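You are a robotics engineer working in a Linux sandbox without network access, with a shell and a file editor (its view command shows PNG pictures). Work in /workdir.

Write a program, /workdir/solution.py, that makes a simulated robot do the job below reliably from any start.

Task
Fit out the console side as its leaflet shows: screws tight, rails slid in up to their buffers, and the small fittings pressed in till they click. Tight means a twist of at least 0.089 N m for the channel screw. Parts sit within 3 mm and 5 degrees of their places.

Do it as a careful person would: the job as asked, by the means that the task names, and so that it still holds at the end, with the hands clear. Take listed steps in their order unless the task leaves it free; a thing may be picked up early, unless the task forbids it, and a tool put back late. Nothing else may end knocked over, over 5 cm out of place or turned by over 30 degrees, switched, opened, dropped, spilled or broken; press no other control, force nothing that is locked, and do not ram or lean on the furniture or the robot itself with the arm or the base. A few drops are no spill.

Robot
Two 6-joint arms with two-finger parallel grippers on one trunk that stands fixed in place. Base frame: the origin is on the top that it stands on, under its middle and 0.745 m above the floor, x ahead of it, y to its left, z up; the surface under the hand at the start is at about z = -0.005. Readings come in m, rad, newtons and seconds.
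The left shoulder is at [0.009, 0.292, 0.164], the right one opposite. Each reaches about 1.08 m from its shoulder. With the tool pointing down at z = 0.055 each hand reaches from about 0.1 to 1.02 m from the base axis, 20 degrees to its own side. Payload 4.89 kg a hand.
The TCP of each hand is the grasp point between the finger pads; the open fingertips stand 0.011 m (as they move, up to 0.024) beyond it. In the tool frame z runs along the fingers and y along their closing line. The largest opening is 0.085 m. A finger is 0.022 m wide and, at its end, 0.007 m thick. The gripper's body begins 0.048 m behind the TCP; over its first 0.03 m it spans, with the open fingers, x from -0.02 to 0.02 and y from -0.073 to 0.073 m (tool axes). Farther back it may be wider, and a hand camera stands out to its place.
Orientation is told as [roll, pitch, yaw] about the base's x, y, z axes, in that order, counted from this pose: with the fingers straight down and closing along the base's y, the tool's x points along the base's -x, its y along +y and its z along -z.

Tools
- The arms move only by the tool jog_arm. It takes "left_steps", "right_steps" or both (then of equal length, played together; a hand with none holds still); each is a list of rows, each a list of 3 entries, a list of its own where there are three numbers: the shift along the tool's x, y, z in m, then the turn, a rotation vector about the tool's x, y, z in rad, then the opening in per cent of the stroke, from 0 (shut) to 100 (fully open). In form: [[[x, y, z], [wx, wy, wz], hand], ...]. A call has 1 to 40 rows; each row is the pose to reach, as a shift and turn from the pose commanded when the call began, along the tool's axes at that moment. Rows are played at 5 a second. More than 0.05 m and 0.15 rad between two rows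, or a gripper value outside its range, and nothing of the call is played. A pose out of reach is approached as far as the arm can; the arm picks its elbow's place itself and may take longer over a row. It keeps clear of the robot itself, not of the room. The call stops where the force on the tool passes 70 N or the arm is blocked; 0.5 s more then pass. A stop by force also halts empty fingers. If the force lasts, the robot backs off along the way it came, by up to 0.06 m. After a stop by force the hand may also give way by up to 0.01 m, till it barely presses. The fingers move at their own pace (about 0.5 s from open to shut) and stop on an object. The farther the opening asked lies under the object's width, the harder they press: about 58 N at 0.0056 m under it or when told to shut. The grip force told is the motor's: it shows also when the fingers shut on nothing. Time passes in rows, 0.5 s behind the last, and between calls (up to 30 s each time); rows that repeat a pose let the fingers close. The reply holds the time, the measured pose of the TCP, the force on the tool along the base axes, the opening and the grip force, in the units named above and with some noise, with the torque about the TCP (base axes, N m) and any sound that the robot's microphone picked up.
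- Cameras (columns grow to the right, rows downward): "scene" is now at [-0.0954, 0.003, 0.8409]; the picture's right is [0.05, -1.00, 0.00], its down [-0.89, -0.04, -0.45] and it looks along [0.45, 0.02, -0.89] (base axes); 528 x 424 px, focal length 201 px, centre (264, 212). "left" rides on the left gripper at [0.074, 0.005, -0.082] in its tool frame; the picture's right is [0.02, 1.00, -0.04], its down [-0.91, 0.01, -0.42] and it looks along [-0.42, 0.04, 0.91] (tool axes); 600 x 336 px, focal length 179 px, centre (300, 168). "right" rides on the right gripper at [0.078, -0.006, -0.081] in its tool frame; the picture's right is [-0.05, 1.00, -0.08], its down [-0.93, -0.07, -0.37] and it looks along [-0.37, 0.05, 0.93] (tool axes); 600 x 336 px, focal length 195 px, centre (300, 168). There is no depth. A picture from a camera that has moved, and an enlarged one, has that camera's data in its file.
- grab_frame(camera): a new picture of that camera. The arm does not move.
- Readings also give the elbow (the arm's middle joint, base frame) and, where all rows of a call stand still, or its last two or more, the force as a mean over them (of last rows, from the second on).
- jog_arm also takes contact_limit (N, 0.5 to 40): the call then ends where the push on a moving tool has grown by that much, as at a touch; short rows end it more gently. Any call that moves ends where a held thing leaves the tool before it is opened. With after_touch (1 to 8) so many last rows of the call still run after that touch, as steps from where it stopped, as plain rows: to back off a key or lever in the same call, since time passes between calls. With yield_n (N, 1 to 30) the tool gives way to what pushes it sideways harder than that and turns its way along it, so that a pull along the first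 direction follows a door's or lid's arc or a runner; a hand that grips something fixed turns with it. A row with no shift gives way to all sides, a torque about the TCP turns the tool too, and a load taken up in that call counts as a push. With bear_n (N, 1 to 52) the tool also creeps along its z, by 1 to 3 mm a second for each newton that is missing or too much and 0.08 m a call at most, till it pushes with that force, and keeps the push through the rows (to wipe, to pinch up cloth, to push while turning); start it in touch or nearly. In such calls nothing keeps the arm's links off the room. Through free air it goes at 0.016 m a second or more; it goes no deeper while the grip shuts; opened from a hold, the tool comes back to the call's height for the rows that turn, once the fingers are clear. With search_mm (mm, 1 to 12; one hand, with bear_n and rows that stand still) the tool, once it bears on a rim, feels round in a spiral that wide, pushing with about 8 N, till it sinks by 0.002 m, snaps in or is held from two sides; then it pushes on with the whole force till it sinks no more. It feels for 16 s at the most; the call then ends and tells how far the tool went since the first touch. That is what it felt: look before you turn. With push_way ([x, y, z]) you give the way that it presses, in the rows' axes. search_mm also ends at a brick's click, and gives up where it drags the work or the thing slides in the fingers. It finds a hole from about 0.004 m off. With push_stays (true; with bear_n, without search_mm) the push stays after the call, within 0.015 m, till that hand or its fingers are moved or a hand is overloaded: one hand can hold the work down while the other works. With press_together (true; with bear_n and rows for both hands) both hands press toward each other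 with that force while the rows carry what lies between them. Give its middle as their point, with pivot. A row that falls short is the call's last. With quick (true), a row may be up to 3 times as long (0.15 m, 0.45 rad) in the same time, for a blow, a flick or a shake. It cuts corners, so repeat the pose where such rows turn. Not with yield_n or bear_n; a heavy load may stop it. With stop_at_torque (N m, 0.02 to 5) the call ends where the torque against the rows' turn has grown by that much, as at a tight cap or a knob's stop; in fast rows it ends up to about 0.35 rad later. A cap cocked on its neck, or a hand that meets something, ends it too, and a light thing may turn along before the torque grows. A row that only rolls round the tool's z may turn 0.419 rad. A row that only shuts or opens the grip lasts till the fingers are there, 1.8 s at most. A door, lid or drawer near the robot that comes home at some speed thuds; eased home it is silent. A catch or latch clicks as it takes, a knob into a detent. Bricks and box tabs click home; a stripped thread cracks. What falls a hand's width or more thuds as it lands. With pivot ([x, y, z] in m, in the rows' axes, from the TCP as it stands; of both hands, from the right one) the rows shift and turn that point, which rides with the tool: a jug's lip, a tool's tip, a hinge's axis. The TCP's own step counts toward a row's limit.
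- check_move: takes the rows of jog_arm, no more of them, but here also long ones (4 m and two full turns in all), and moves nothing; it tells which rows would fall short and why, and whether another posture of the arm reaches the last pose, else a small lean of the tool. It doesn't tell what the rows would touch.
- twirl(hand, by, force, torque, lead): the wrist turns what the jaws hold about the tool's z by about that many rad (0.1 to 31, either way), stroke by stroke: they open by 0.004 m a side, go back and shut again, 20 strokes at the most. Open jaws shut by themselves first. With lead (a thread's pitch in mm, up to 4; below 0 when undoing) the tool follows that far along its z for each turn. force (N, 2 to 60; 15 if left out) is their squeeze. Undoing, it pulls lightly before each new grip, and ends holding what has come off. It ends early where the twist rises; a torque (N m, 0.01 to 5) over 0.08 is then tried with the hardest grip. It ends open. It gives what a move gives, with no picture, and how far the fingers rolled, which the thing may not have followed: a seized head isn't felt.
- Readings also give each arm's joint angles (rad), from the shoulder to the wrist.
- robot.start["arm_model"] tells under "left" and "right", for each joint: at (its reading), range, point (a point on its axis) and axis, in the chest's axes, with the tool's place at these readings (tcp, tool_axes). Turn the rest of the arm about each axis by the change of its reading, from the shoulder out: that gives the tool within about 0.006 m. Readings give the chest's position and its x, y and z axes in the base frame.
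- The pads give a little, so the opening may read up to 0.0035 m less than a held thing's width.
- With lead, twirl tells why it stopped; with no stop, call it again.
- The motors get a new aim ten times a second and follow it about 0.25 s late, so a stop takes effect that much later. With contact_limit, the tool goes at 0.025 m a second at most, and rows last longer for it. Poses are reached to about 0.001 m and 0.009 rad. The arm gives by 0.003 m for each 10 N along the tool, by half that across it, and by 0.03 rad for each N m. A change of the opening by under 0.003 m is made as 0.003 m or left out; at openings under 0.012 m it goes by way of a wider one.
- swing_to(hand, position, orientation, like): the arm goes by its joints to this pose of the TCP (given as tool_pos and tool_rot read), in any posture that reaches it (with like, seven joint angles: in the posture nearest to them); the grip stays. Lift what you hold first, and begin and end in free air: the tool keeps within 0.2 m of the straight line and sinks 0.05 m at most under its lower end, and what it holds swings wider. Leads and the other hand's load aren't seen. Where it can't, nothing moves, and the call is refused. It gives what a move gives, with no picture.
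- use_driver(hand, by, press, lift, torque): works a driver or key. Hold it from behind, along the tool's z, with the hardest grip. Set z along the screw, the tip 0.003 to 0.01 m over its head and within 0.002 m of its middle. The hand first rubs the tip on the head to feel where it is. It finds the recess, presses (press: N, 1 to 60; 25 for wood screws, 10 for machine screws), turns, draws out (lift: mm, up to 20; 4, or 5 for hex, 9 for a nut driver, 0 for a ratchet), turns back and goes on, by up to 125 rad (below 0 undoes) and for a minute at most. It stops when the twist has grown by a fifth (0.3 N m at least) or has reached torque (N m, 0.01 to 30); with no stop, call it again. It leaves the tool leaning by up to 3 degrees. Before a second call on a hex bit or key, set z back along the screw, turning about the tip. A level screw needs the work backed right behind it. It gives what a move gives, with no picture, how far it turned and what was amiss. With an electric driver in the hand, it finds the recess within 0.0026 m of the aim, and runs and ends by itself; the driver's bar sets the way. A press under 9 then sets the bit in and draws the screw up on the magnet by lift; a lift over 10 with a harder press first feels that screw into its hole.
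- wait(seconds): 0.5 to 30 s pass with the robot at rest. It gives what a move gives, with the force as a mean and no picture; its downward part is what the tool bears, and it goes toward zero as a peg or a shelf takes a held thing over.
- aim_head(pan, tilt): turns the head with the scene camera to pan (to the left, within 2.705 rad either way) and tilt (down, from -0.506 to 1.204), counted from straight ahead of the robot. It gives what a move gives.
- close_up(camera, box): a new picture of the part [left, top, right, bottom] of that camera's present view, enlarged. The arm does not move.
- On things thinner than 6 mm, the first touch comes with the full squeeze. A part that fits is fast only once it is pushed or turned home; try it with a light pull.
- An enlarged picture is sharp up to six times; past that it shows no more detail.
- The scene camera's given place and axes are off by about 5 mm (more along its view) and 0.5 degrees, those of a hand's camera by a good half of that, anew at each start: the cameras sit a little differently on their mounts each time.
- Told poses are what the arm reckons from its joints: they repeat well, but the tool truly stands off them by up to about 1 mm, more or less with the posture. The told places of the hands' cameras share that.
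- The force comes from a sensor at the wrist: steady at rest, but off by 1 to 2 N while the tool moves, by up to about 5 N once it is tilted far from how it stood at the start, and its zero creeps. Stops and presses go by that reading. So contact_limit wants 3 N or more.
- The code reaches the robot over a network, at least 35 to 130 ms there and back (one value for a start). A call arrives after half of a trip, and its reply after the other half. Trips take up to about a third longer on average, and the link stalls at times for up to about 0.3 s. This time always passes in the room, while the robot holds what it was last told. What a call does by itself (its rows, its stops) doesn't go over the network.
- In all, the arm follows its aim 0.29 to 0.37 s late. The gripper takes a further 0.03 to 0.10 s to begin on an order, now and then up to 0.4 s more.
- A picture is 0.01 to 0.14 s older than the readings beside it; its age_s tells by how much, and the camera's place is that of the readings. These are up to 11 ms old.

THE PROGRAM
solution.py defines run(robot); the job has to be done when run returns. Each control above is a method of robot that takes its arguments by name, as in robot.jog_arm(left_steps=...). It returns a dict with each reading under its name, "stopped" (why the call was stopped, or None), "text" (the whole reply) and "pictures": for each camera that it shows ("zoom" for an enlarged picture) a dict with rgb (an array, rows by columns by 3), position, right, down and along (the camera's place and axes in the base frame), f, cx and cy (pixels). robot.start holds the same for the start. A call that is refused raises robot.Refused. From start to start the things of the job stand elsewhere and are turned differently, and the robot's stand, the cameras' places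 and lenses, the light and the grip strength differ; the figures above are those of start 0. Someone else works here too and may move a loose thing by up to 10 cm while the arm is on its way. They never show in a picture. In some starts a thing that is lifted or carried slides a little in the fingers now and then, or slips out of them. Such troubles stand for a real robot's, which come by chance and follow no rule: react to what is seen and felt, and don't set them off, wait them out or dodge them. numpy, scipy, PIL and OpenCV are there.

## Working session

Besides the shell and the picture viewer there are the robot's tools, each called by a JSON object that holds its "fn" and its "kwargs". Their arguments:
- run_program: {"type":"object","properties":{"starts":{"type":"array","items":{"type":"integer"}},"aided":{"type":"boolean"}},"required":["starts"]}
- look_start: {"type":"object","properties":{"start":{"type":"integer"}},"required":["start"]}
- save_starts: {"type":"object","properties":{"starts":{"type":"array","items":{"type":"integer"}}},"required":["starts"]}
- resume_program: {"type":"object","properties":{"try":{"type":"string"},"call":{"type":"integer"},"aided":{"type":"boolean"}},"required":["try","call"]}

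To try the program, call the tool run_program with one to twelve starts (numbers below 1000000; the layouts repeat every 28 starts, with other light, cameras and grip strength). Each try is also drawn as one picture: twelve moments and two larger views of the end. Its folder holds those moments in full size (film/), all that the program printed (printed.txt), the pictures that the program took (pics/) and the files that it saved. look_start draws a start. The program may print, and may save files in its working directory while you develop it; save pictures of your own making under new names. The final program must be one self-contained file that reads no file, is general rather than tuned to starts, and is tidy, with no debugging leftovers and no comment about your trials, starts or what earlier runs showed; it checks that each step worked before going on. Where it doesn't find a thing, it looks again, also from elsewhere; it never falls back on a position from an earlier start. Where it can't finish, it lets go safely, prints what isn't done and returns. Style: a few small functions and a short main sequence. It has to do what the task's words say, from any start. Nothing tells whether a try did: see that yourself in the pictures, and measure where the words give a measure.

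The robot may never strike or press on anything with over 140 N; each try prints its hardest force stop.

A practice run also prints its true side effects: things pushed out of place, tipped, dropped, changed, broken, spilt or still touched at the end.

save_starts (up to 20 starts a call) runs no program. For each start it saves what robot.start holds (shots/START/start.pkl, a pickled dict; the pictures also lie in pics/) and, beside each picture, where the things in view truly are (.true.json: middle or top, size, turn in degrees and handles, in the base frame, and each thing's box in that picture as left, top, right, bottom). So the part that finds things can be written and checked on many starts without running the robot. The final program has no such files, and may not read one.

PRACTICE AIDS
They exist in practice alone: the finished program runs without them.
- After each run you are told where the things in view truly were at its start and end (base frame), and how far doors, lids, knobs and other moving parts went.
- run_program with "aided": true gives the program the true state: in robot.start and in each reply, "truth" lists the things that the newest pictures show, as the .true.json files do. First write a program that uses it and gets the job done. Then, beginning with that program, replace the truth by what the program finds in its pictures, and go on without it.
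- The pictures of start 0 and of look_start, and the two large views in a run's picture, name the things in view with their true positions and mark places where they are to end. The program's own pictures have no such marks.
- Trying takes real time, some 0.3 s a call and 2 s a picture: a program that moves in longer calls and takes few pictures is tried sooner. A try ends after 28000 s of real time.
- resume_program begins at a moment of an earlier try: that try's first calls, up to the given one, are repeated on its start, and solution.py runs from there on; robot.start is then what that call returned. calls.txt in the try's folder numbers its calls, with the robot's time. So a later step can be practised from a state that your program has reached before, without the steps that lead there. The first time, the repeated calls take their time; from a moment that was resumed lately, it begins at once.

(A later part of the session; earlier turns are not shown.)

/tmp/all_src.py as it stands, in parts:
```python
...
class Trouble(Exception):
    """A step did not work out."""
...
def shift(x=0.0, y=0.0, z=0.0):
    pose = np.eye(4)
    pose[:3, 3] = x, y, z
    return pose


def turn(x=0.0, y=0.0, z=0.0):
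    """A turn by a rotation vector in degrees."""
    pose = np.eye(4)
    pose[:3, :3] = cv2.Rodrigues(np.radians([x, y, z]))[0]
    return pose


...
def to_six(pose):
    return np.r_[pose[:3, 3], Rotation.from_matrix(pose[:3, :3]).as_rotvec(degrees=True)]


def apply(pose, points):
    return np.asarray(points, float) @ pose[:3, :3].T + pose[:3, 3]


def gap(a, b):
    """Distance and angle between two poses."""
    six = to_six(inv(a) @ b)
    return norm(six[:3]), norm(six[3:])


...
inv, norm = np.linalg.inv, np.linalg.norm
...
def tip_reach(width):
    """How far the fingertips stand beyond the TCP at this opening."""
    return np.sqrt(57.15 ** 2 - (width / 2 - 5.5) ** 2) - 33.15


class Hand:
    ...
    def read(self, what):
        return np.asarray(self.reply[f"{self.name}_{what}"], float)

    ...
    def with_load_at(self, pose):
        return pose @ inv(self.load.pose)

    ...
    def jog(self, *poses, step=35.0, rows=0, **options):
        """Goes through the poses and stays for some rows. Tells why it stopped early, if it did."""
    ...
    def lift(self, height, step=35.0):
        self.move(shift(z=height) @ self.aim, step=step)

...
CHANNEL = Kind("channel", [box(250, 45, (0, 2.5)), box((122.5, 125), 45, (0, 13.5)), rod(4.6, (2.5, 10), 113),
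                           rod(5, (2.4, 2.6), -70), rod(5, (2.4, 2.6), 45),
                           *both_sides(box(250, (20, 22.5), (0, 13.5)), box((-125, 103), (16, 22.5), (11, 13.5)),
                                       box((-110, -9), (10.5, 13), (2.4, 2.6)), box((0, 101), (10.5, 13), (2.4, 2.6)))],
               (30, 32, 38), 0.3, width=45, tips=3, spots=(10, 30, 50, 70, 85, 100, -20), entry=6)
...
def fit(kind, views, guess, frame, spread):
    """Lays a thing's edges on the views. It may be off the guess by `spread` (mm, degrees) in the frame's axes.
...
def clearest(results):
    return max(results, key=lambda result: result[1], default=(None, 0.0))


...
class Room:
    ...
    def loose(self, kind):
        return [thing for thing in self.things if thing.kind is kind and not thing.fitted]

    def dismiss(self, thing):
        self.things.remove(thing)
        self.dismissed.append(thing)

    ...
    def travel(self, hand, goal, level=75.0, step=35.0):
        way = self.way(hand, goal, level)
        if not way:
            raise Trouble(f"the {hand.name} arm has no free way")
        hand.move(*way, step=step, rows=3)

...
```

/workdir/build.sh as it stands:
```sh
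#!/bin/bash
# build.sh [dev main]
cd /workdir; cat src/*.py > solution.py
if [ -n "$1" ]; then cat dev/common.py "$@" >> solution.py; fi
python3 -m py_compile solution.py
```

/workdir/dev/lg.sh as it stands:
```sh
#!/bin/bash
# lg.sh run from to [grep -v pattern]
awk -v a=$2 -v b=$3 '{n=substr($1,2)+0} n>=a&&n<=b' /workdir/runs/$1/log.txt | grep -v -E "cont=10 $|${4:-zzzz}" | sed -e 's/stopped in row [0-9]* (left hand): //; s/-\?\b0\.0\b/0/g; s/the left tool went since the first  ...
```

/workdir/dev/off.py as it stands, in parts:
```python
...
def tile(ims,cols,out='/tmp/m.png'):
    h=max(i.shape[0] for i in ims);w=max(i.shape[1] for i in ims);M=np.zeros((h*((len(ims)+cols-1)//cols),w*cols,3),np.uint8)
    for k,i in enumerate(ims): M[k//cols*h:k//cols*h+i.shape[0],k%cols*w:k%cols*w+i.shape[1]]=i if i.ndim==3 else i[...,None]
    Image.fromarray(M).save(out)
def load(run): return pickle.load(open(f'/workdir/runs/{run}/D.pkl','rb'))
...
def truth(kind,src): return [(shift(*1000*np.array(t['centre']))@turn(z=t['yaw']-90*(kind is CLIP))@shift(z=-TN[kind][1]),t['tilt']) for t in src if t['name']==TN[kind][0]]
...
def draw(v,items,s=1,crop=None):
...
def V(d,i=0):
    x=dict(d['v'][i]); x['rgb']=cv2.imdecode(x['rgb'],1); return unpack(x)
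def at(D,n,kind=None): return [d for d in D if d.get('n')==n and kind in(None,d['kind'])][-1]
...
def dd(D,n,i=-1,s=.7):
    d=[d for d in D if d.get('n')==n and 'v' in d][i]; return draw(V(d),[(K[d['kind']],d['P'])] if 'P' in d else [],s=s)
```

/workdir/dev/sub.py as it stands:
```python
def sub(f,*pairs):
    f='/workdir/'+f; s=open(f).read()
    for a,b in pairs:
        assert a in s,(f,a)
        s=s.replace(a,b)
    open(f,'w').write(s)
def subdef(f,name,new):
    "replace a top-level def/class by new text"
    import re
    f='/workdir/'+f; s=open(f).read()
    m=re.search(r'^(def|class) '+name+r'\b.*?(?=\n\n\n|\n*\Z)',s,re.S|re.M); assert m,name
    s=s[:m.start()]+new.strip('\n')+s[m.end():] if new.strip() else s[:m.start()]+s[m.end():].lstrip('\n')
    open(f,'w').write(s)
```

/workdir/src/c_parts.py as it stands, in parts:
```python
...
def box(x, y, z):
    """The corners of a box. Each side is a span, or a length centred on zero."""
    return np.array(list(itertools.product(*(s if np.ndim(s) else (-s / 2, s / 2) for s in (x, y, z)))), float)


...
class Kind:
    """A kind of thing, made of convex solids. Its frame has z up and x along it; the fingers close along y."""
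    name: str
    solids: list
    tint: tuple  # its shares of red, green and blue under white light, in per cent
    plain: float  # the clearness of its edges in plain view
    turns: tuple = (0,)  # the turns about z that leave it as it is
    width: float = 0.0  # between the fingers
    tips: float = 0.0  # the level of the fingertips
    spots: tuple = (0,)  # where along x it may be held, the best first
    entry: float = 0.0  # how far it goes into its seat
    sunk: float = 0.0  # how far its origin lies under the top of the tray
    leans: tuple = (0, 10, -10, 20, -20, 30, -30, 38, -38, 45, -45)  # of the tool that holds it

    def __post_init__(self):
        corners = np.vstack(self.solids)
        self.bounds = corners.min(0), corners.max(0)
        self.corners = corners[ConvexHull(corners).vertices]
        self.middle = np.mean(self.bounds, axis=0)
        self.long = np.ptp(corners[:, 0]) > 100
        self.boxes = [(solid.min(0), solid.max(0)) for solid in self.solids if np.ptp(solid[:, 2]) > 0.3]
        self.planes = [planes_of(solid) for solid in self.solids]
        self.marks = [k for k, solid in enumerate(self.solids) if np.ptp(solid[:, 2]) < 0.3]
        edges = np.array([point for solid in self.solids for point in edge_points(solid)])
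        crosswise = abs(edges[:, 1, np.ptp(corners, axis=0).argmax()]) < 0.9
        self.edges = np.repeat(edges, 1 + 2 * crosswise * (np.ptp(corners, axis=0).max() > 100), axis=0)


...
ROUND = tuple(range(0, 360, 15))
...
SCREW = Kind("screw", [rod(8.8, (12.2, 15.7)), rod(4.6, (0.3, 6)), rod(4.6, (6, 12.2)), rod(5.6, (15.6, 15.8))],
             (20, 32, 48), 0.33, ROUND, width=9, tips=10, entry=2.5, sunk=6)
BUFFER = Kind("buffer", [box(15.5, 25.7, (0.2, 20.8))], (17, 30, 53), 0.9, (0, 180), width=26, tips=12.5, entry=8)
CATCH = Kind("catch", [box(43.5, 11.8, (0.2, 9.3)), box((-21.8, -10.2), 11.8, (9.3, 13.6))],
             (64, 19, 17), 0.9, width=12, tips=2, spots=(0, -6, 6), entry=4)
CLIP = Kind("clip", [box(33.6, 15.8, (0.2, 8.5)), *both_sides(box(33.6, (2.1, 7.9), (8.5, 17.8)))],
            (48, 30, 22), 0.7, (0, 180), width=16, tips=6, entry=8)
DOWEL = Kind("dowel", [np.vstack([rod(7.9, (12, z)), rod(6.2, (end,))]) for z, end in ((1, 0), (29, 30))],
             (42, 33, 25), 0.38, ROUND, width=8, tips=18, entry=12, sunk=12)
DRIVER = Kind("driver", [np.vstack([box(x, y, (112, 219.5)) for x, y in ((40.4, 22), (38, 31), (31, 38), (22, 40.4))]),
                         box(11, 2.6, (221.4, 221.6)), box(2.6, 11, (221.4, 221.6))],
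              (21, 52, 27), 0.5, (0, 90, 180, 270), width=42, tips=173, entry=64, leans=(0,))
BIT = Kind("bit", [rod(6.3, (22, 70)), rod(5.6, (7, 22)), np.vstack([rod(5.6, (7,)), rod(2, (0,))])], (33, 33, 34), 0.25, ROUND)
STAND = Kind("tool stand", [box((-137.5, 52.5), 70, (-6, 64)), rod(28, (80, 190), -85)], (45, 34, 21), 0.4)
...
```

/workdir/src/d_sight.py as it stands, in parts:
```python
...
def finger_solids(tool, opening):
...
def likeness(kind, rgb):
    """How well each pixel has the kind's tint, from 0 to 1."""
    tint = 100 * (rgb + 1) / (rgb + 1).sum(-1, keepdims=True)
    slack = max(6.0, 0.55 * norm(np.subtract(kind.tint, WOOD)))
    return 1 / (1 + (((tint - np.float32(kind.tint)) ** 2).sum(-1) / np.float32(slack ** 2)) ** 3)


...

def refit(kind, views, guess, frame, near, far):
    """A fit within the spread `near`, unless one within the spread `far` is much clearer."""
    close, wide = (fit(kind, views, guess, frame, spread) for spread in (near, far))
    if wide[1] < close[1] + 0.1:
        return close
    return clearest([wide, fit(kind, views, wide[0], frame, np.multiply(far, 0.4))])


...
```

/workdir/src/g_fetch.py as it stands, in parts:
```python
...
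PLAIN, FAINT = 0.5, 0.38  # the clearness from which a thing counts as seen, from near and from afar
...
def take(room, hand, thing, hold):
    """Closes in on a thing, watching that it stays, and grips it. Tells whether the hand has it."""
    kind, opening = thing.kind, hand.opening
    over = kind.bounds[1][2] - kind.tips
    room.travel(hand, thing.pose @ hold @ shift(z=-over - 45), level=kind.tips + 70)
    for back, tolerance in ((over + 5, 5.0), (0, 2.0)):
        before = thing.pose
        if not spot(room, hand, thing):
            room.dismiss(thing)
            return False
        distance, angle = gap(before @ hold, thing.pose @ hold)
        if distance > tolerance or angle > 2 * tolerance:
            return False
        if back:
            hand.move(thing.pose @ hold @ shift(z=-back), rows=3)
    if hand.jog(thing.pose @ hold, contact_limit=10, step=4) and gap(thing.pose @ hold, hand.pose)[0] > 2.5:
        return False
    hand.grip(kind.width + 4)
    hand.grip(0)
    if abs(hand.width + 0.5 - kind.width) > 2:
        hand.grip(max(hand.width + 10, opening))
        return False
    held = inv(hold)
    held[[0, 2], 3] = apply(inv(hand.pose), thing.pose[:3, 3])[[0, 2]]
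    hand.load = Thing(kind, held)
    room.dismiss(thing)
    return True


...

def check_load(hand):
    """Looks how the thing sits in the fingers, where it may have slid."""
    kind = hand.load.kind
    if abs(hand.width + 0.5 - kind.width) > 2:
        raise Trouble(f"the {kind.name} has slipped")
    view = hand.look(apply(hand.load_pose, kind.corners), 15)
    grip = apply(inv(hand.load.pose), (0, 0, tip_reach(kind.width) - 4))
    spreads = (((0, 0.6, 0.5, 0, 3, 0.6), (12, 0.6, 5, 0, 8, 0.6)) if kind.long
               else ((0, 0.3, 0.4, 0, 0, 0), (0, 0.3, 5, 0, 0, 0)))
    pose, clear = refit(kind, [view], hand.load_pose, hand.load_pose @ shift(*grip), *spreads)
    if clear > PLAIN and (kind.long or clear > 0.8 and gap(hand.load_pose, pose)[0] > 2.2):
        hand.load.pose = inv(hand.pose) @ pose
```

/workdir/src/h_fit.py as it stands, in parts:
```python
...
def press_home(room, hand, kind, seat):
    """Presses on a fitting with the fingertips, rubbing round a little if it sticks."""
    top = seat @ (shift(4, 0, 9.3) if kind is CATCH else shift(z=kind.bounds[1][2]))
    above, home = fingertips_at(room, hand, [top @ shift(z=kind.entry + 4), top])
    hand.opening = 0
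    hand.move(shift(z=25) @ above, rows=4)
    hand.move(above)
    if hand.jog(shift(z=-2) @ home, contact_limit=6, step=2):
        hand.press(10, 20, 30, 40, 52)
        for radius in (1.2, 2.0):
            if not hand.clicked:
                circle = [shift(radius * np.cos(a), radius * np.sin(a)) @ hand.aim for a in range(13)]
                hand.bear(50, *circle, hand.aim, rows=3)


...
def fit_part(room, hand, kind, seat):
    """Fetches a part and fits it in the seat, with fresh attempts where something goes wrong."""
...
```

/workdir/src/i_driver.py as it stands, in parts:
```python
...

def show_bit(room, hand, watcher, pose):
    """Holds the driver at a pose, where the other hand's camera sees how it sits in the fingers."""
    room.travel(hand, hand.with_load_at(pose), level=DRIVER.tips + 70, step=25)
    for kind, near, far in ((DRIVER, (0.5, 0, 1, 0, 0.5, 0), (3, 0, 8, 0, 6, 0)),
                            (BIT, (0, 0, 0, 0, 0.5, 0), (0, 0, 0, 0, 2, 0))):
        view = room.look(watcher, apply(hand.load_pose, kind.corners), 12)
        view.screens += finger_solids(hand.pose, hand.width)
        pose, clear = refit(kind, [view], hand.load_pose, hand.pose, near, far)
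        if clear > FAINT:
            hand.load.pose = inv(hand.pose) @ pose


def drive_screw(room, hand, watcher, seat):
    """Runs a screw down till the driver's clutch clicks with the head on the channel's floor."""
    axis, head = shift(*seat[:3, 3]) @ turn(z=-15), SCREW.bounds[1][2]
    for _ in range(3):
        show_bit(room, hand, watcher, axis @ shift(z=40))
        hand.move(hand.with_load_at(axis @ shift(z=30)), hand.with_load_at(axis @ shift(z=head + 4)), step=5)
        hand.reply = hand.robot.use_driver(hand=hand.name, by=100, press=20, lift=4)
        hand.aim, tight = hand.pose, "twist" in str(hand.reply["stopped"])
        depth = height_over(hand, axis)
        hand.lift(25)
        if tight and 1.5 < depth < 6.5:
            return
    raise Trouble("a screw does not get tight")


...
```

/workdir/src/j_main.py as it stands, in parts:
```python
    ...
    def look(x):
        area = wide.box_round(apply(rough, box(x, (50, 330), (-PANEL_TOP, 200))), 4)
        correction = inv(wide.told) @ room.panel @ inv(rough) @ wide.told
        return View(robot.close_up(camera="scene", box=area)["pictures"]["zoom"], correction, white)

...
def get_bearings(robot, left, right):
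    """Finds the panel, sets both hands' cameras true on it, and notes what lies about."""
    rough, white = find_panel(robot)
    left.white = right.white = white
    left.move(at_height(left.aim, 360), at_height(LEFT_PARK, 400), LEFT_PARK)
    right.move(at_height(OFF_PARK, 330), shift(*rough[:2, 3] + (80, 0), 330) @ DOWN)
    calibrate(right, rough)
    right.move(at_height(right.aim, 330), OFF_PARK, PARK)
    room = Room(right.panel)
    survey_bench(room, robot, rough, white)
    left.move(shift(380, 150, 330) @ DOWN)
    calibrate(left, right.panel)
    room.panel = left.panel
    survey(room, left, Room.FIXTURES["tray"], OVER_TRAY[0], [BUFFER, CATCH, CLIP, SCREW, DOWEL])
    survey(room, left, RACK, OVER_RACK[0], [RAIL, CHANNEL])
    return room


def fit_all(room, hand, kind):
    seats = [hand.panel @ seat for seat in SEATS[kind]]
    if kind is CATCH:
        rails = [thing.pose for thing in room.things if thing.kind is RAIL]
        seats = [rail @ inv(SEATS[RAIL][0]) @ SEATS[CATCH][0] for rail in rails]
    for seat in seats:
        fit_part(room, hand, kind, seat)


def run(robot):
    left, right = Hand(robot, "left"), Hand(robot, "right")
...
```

```bash
cd /workdir && W=130 dev/lg.sh 042_start7 90 135 'height' | head -32; W=130 dev/lg.sh 042_start10 340 365 'height' | tail -16
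```

```text
#95 inspect channel 1.29 [-0.2 0 -0.3 0 -0.1 0] true[0.4 0.3 0.2 -0.2]t0
#95 PART channel
#98 PLAN channel at [-325 -130 -33 0 0 -1] hold [30 0 24 0 0 0] seat [-21 45 -0]
#101 spot channel 1.54 [0.1 -0.4 0 0 0 0.1] true[-0.1 -0.4 -0.1 0.5]t0
#101 spot channel 0.90 [0.6 0.4 0 0 0 0.2] true[-0.5 0.5 -0.1 -179.7]t0
#101 spot channel 1.54 [0 0.1 0 0 0 0.1] true[-0.1 -0.5 -0.1 0.4]t0
#103 spot channel 0.01 [-4.3 1.1 0 0 0 1.7] true[-6.0 -84.0 -3.1 -8.3]t16
#103 spot channel 0.01 [3.1 -1.0 0 0 0 -0.5] true[3.8 84.0 -3.1 173.9]t16
#103 spot channel 0.01 [0 0.1 0 0 0 0] true[-6.0 -84.1 -3.1 -8.3]t16
#103 !! not taken channel w55.4 False
#110 find channel 1.20[-333 -212] 0.68[-319 130] 0.62[-330 61] 0.57[-547 -67] 0.47[-438 -184] 0.41[-541 -56] 0.33[-600 15]
#110 find channel 0.64[-331 57] 0.62[-325 124] 0.50[-108 -2] 0.39[-279 229] 0.33[-525 -43]
#113 PLAN channel at [-333 -212 -33 0 0 -7] hold [14 0 25 0 10 0] seat [-21 45 -0]
#116 spot channel 0.90 [0 -1.6 0 0 0 0] true[0 0.7 -3.1 -0.3]t16
#116 spot channel 0.36 [-3.2 0.9 0 0 0 0] true[3.1 0 -3.1 179.6]t16
#116 spot channel 1.50 [0.2 -0.6 -3.8 -15.6 -0.2 0] true[-0.2 0.1 1.0 -0.3]t16
#116 !! not taken channel w55.4 True
#119 PLAN channel at [-334 -215 -37 -16 -0 -7] hold [30 0 24 0 0 0] seat [-21 45 -0]
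#122 spot channel 1.65 [0.3 0.1 0 0 0 0] true[-0.4 0 0.9 -0.2]t16
#122 spot channel 0.90 [0 0 0 0 0 0] true[0.2 -0.1 1.0 178.0]t16
#122 spot channel 1.64 [-0.1 0 0 0 0 0] true[-0.3 -0.1 0.9 -0.3]t16
#124 spot channel 1.65 [0.1 -0.2 -0.1 0 0 0] true[-0.4 0.1 1.0 -0.2]t16
#124 spot channel 1.21 [24.7 0.2 0 0 0 -0.1] true[-24.3 -0.2 0.9 178.2]t16
#124 spot channel 1.65 [0.1 0 0 0 0 0] true[-0.6 0.1 1.0 -0.2]t16
#132 check_load channel 0.70 [1.0 -0.5 -3.3 0 -5.8 0.8] true[0.6 0.5 -4.1 -1.0]t12
#134 jog l [-20.9 44.4 2.6] F [1 -1 1] w45.2 cont=5 
#341 jog l [92.3 45.1 48.3] F [-1 1 20] w0.0 bear=20 
#342 jog l [91.7 44.4 47.3] F [-0 2 31] w0.0 bear=30 heard: snap
#344 PART rail
#346 PLAN rail at [-314 154 -33 0 0 1] hold [-15 0 23 0 0 0] seat [-30 -45 -0]
#350 spot rail 0.74 [-2.0 0.3 0 0 0 -0.1] true[1.8 0.4 -3.8 -0.2]t18
#350 spot rail 0.37 [2.6 -0.1 0 0 0 -0.2] true[-2.4 -0.5 -3.8 179.8]t18
#350 spot rail 1.03 [2.1 -3.2 -4.0 -16.4 -0.1 0] true[-0.3 -0.3 0.6 -0.2]t18
#350 !! not taken rail w48.4 True
#352 PLAN rail at [-330 45 -33 0 0 6] hold [-15 0 23 0 0 0] seat [-30 -45 -0]
#355 spot rail 1.15 [-0.5 -0.2 0 0 0 -0.1] true[-0.2 -0.2 0.2 0.2]t0
#355 spot rail 0.47 [1.8 0 0 0 0 0] true[-1.1 0.4 0.2 -180.0]t0
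#355 spot rail 1.15 [-0.1 0 0 0 0 0] true[-0.2 -0.3 0.2 0.2]t0
#357 spot rail 1.08 [0.1 -0.1 0 0 0 0] true[-0.3 -0.2 0.2 0.2]t0
#357 spot rail 0.52 [2.6 0.1 0 0 0 0] true[-2.4 0.1 0.2 -179.8]t0
#357 spot rail 1.08 [-0.1 0 0 0 0 0] true[-0.2 -0.2 0.2 0.2]t0
#365 check_load rail 0.90 [0 -0.3 0.1 0 0.4 -0.1] true[-0.4 -0.4 0.2 -0.2]t0
```

```bash
cd /workdir && W=130 dev/lg.sh 042_start7 133 145 'height' | head -5; cat > /tmp/a.py <<'EOF'
exec(open('/workdir/dev/off.py').read())
D=load('042_start7'); d=at(D,132); F=d['frame']; v=V(d)
R=[fit(CHANNEL,[v],F@turn(y=a)@inv(F)@d['guess'],F,(6,.6,4,0,4,.6)) for a in (-14,-7,0,7,14)]
for P,q in R: print(round(q,2),to_six(inv(F)@P@inv(d['guess'])@F),apply(inv(P),truth(CHANNEL,d['T'])[-1][0][:3,3]),apply(inv(P),truth(CHANNEL,d['T'])[0][0][:3,3]))
tile([dd(D,132,s=1),draw(v,[(CHANNEL,clearest(R)[0])])],2)
EOF
python3 /tmp/a.py
```

```text
#134 jog l [-20.9 44.4 2.6] F [1 -1 1] w45.2 cont=5 
#141 inspect channel 1.31 [0.1 0.1 -0.3 0 0.1 -0.1] true[0.2 -0.1 0.2 0]t0
#141 PART screw
#143 PLAN screw at [240 -72 -32 0 0 -0] hold [0 0 34 0 0 0] seat [-91 -45 -0]
1.39 [ -0.15   0.24  -0.95  -0.02 -13.01  -0.2 ] [ -7.03 -89.85 -26.74] [-0.64 -0.35  0.54]
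1.39 [ -0.16   0.24  -0.8   -0.01 -13.07  -0.17] [ -7.13 -89.84 -26.81] [-0.68 -0.34  0.43]
0.92 [ 3.38  0.66 -3.19  0.   -6.77  0.19] [ -6.9  -90.05 -27.93] [-2.91 -0.56 -0.18]
0.75 [ 4.68  0.68 -3.47 -0.07 -2.99  1.07] [ -7.14 -89.47 -30.05] [-3.61 -0.05 -2.03]
0.32 [ 6.51  0.01  2.03  0.05 19.28 -0.43] [ 12.29 -89.77 -46.46] [  2.76  -0.28 -20.08]
```

View /tmp/m.png

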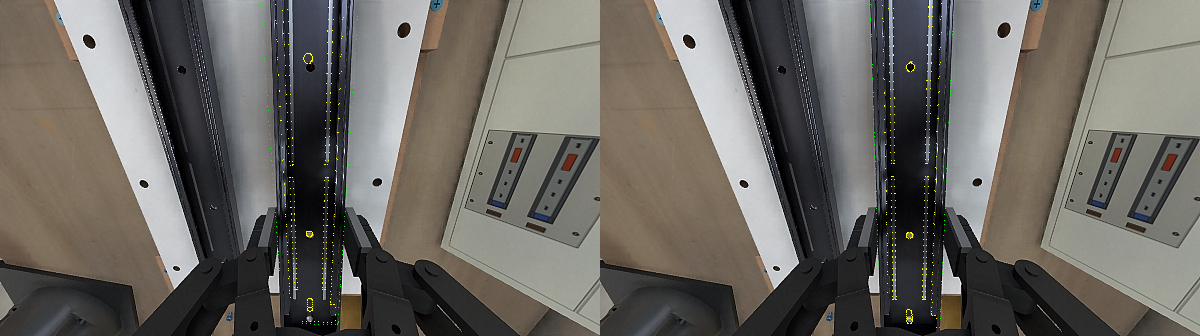

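```bash
cd /workdir && cat > /tmp/e.py <<'EOF'
exec(open('/workdir/dev/sub.py').read())
sub('src/c_parts.py',('[box(43.5, 11.8, (0.2, 9.3)), box((-21.8, -10.2), 11.8, (9.3, 13.6))]','[box(42.8, 11.7, (0.6, 8.6)), box((-21.4, -9.4), 11.7, (8.6, 13.2))]'),
('box(15.5, 25.7, (0.2, 20.8))','box(15.3, 25.7, (0.4, 20.6))'),
('(33, 33, 34), 0.25, ROUND)','None, 0.25, ROUND)'),
('under white light, in per cent','under white light, in per cent; None where it mirrors'))
sub('src/d_sight.py',('''    tint = 100 * (rgb''','''    if not kind.tint:
        return np.ones_like(rgb[..., 0])
    tint = 100 * (rgb'''),
('''def refit(kind, views, guess, frame, near, far):
    """A fit within the spread `near`, unless one within the spread `far` is much clearer."""
    close, wide = (fit(kind, views, guess, frame, spread) for spread in (near, far))
''','''def refit(kind, views, guess, frame, near, far, pitches=(0,)):
    """A fit within the spread `near`, unless one within the spread `far` round one of the pitches is much clearer."""
    close = fit(kind, views, guess, frame, near)
    wide = clearest(fit(kind, views, frame @ turn(y=pitch) @ inv(frame) @ guess, frame, far) for pitch in pitches)
'''))
subdef('src/g_fetch.py','check_load','''
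def check_load(hand):
    """Looks how the thing sits in the fingers, where it may have slid."""
    kind, guess = hand.load.kind, hand.load_pose
    if abs(hand.width + 0.5 - kind.width) > 2:
        raise Trouble(f"the {kind.name} has slipped")
    view = hand.look(apply(guess, kind.corners), 15)
    grip = guess @ shift(*apply(inv(hand.load.pose), (0, 0, tip_reach(kind.width) - 4)))
    spreads = (((0, 0.6, 0.5, 0, 3, 0.6), (10, 0.6, 4, 0, 4, 0.6), (0, -8, 8, -16, 16)) if kind.long
               else ((0, 0.3, 0.4, 0, 0, 0), (0, 0.3, 5, 0, 0, 0)))
    pose, clear = refit(kind, [view], guess, grip, *spreads)
    slide, ray = (pose - guess)[:3, 3], (grip - view.pose)[:3, 3]
    if clear > PLAIN and (kind.long or clear > 0.8 and norm(np.cross(slide, ray)) > 1.3 * norm(ray)):
        hand.load.pose = inv(hand.pose) @ pose
''')
sub('src/g_fetch.py',('''        hand.grip(max(hand.width + 10, opening))
''','''        hand.grip(max(hand.width + 10, opening))
        room.dismiss(thing)
'''))
sub('src/h_fit.py',('shift(4, 0, 9.3)','shift(4, 0, 9)'))
subdef('src/i_driver.py','show_bit','''
def show_bit(room, hand, watcher, pose):
    """Holds the driver at a pose, where the other hand's camera sees how it sits in the fingers: its body, then its bit."""
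    room.travel(hand, hand.with_load_at(pose), level=DRIVER.tips + 70, step=25)
    for kind, *spreads in ((DRIVER, (0, 0, 1, 0, 0.3, 0), (3, 0, 8, 0, 4, 0), (0, -8, 8)),
                           (BIT, (0, 0, 0, 0, 0.7, 0), (0, 0, 0, 0, 1.5, 0), (-2, 2))):
        view = room.look(watcher, apply(hand.load_pose, kind.corners), 12)
        view.screens += finger_solids(hand.pose, hand.width)
        seen, clear = refit(kind, [view], hand.load_pose, hand.pose, *spreads)
        if clear > PLAIN:
            hand.load.pose = inv(hand.pose) @ seen
''')
sub('src/i_driver.py',('''        hand.lift(25)
        if tight''','''        hand.jog(hand.aim @ turn(z=-1), rows=2)  # eases the twist, which wedges the bit in the recess
        hand.lift(8, step=1.5)
        hand.lift(17, step=6)
        if tight'''))
sub('src/j_main.py',('[BUFFER, CATCH, CLIP, SCREW, DOWEL]','[BUFFER, CATCH, CLIP, SCREW]'),
('''        fit_part(room, hand, kind, seat)
''','''        fit_part(room, hand, kind, seat)
    for thing in room.loose(kind):
        room.dismiss(thing)
'''))
EOF
python3 /tmp/e.py && ./build.sh dev/log.py && cat > /tmp/a.py <<'EOF'
exec(open('/workdir/dev/off.py').read())
for r in ['042_start14','042_start8','042_start1']:
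    D=load(r); o=[]
    for d in [d for d in D if d['tag']=='show_bit' and d['kind']=='bit'][:4]:
        P,q=refit(BIT,[V(d)],d['guess'],d['frame'],(0,0,0,0,.7,0),(0,0,0,0,1.5,0),(-2,2))
        G=d['frame']@turn(y=9)@inv(d['frame'])@d['guess']
        o.append((round(q,2),round(float(gap(P,d['P'])[0]),1),round(fit(BIT,[V(d)],G,d['frame'],(0,0,0,0,1.5,0))[1],2)))
    print(r,o)
EOF
python3 /tmp/a.py
```

```text
042_start14 [(0.67, 0.0, 0.22), (0.46, 0.1, 0.25), (0.47, 0.0, 0.3), (0.55, 0.0, 0.13)]
042_start8 [(0.67, 0.1, 0.11), (0.64, 0.0, 0.25), (0.61, 0.0, 0.25), (0.44, 0.2, 0.21)]
042_start1 [(0.79, 0.5, 0.16), (0.98, 0.4, 0.13), (1.08, 0.1, 0.19), (0.88, 0.1, 0.3)]
```

```bash
cd /workdir && sed -i 's/None, 0.25, ROUND/None, 0.17, ROUND/' src/c_parts.py && ./build.sh dev/log.py && python3 -m pyflakes /tmp/all_src.py 2>&1 | head
```

```text
python3.13: No module named pyflakes
```

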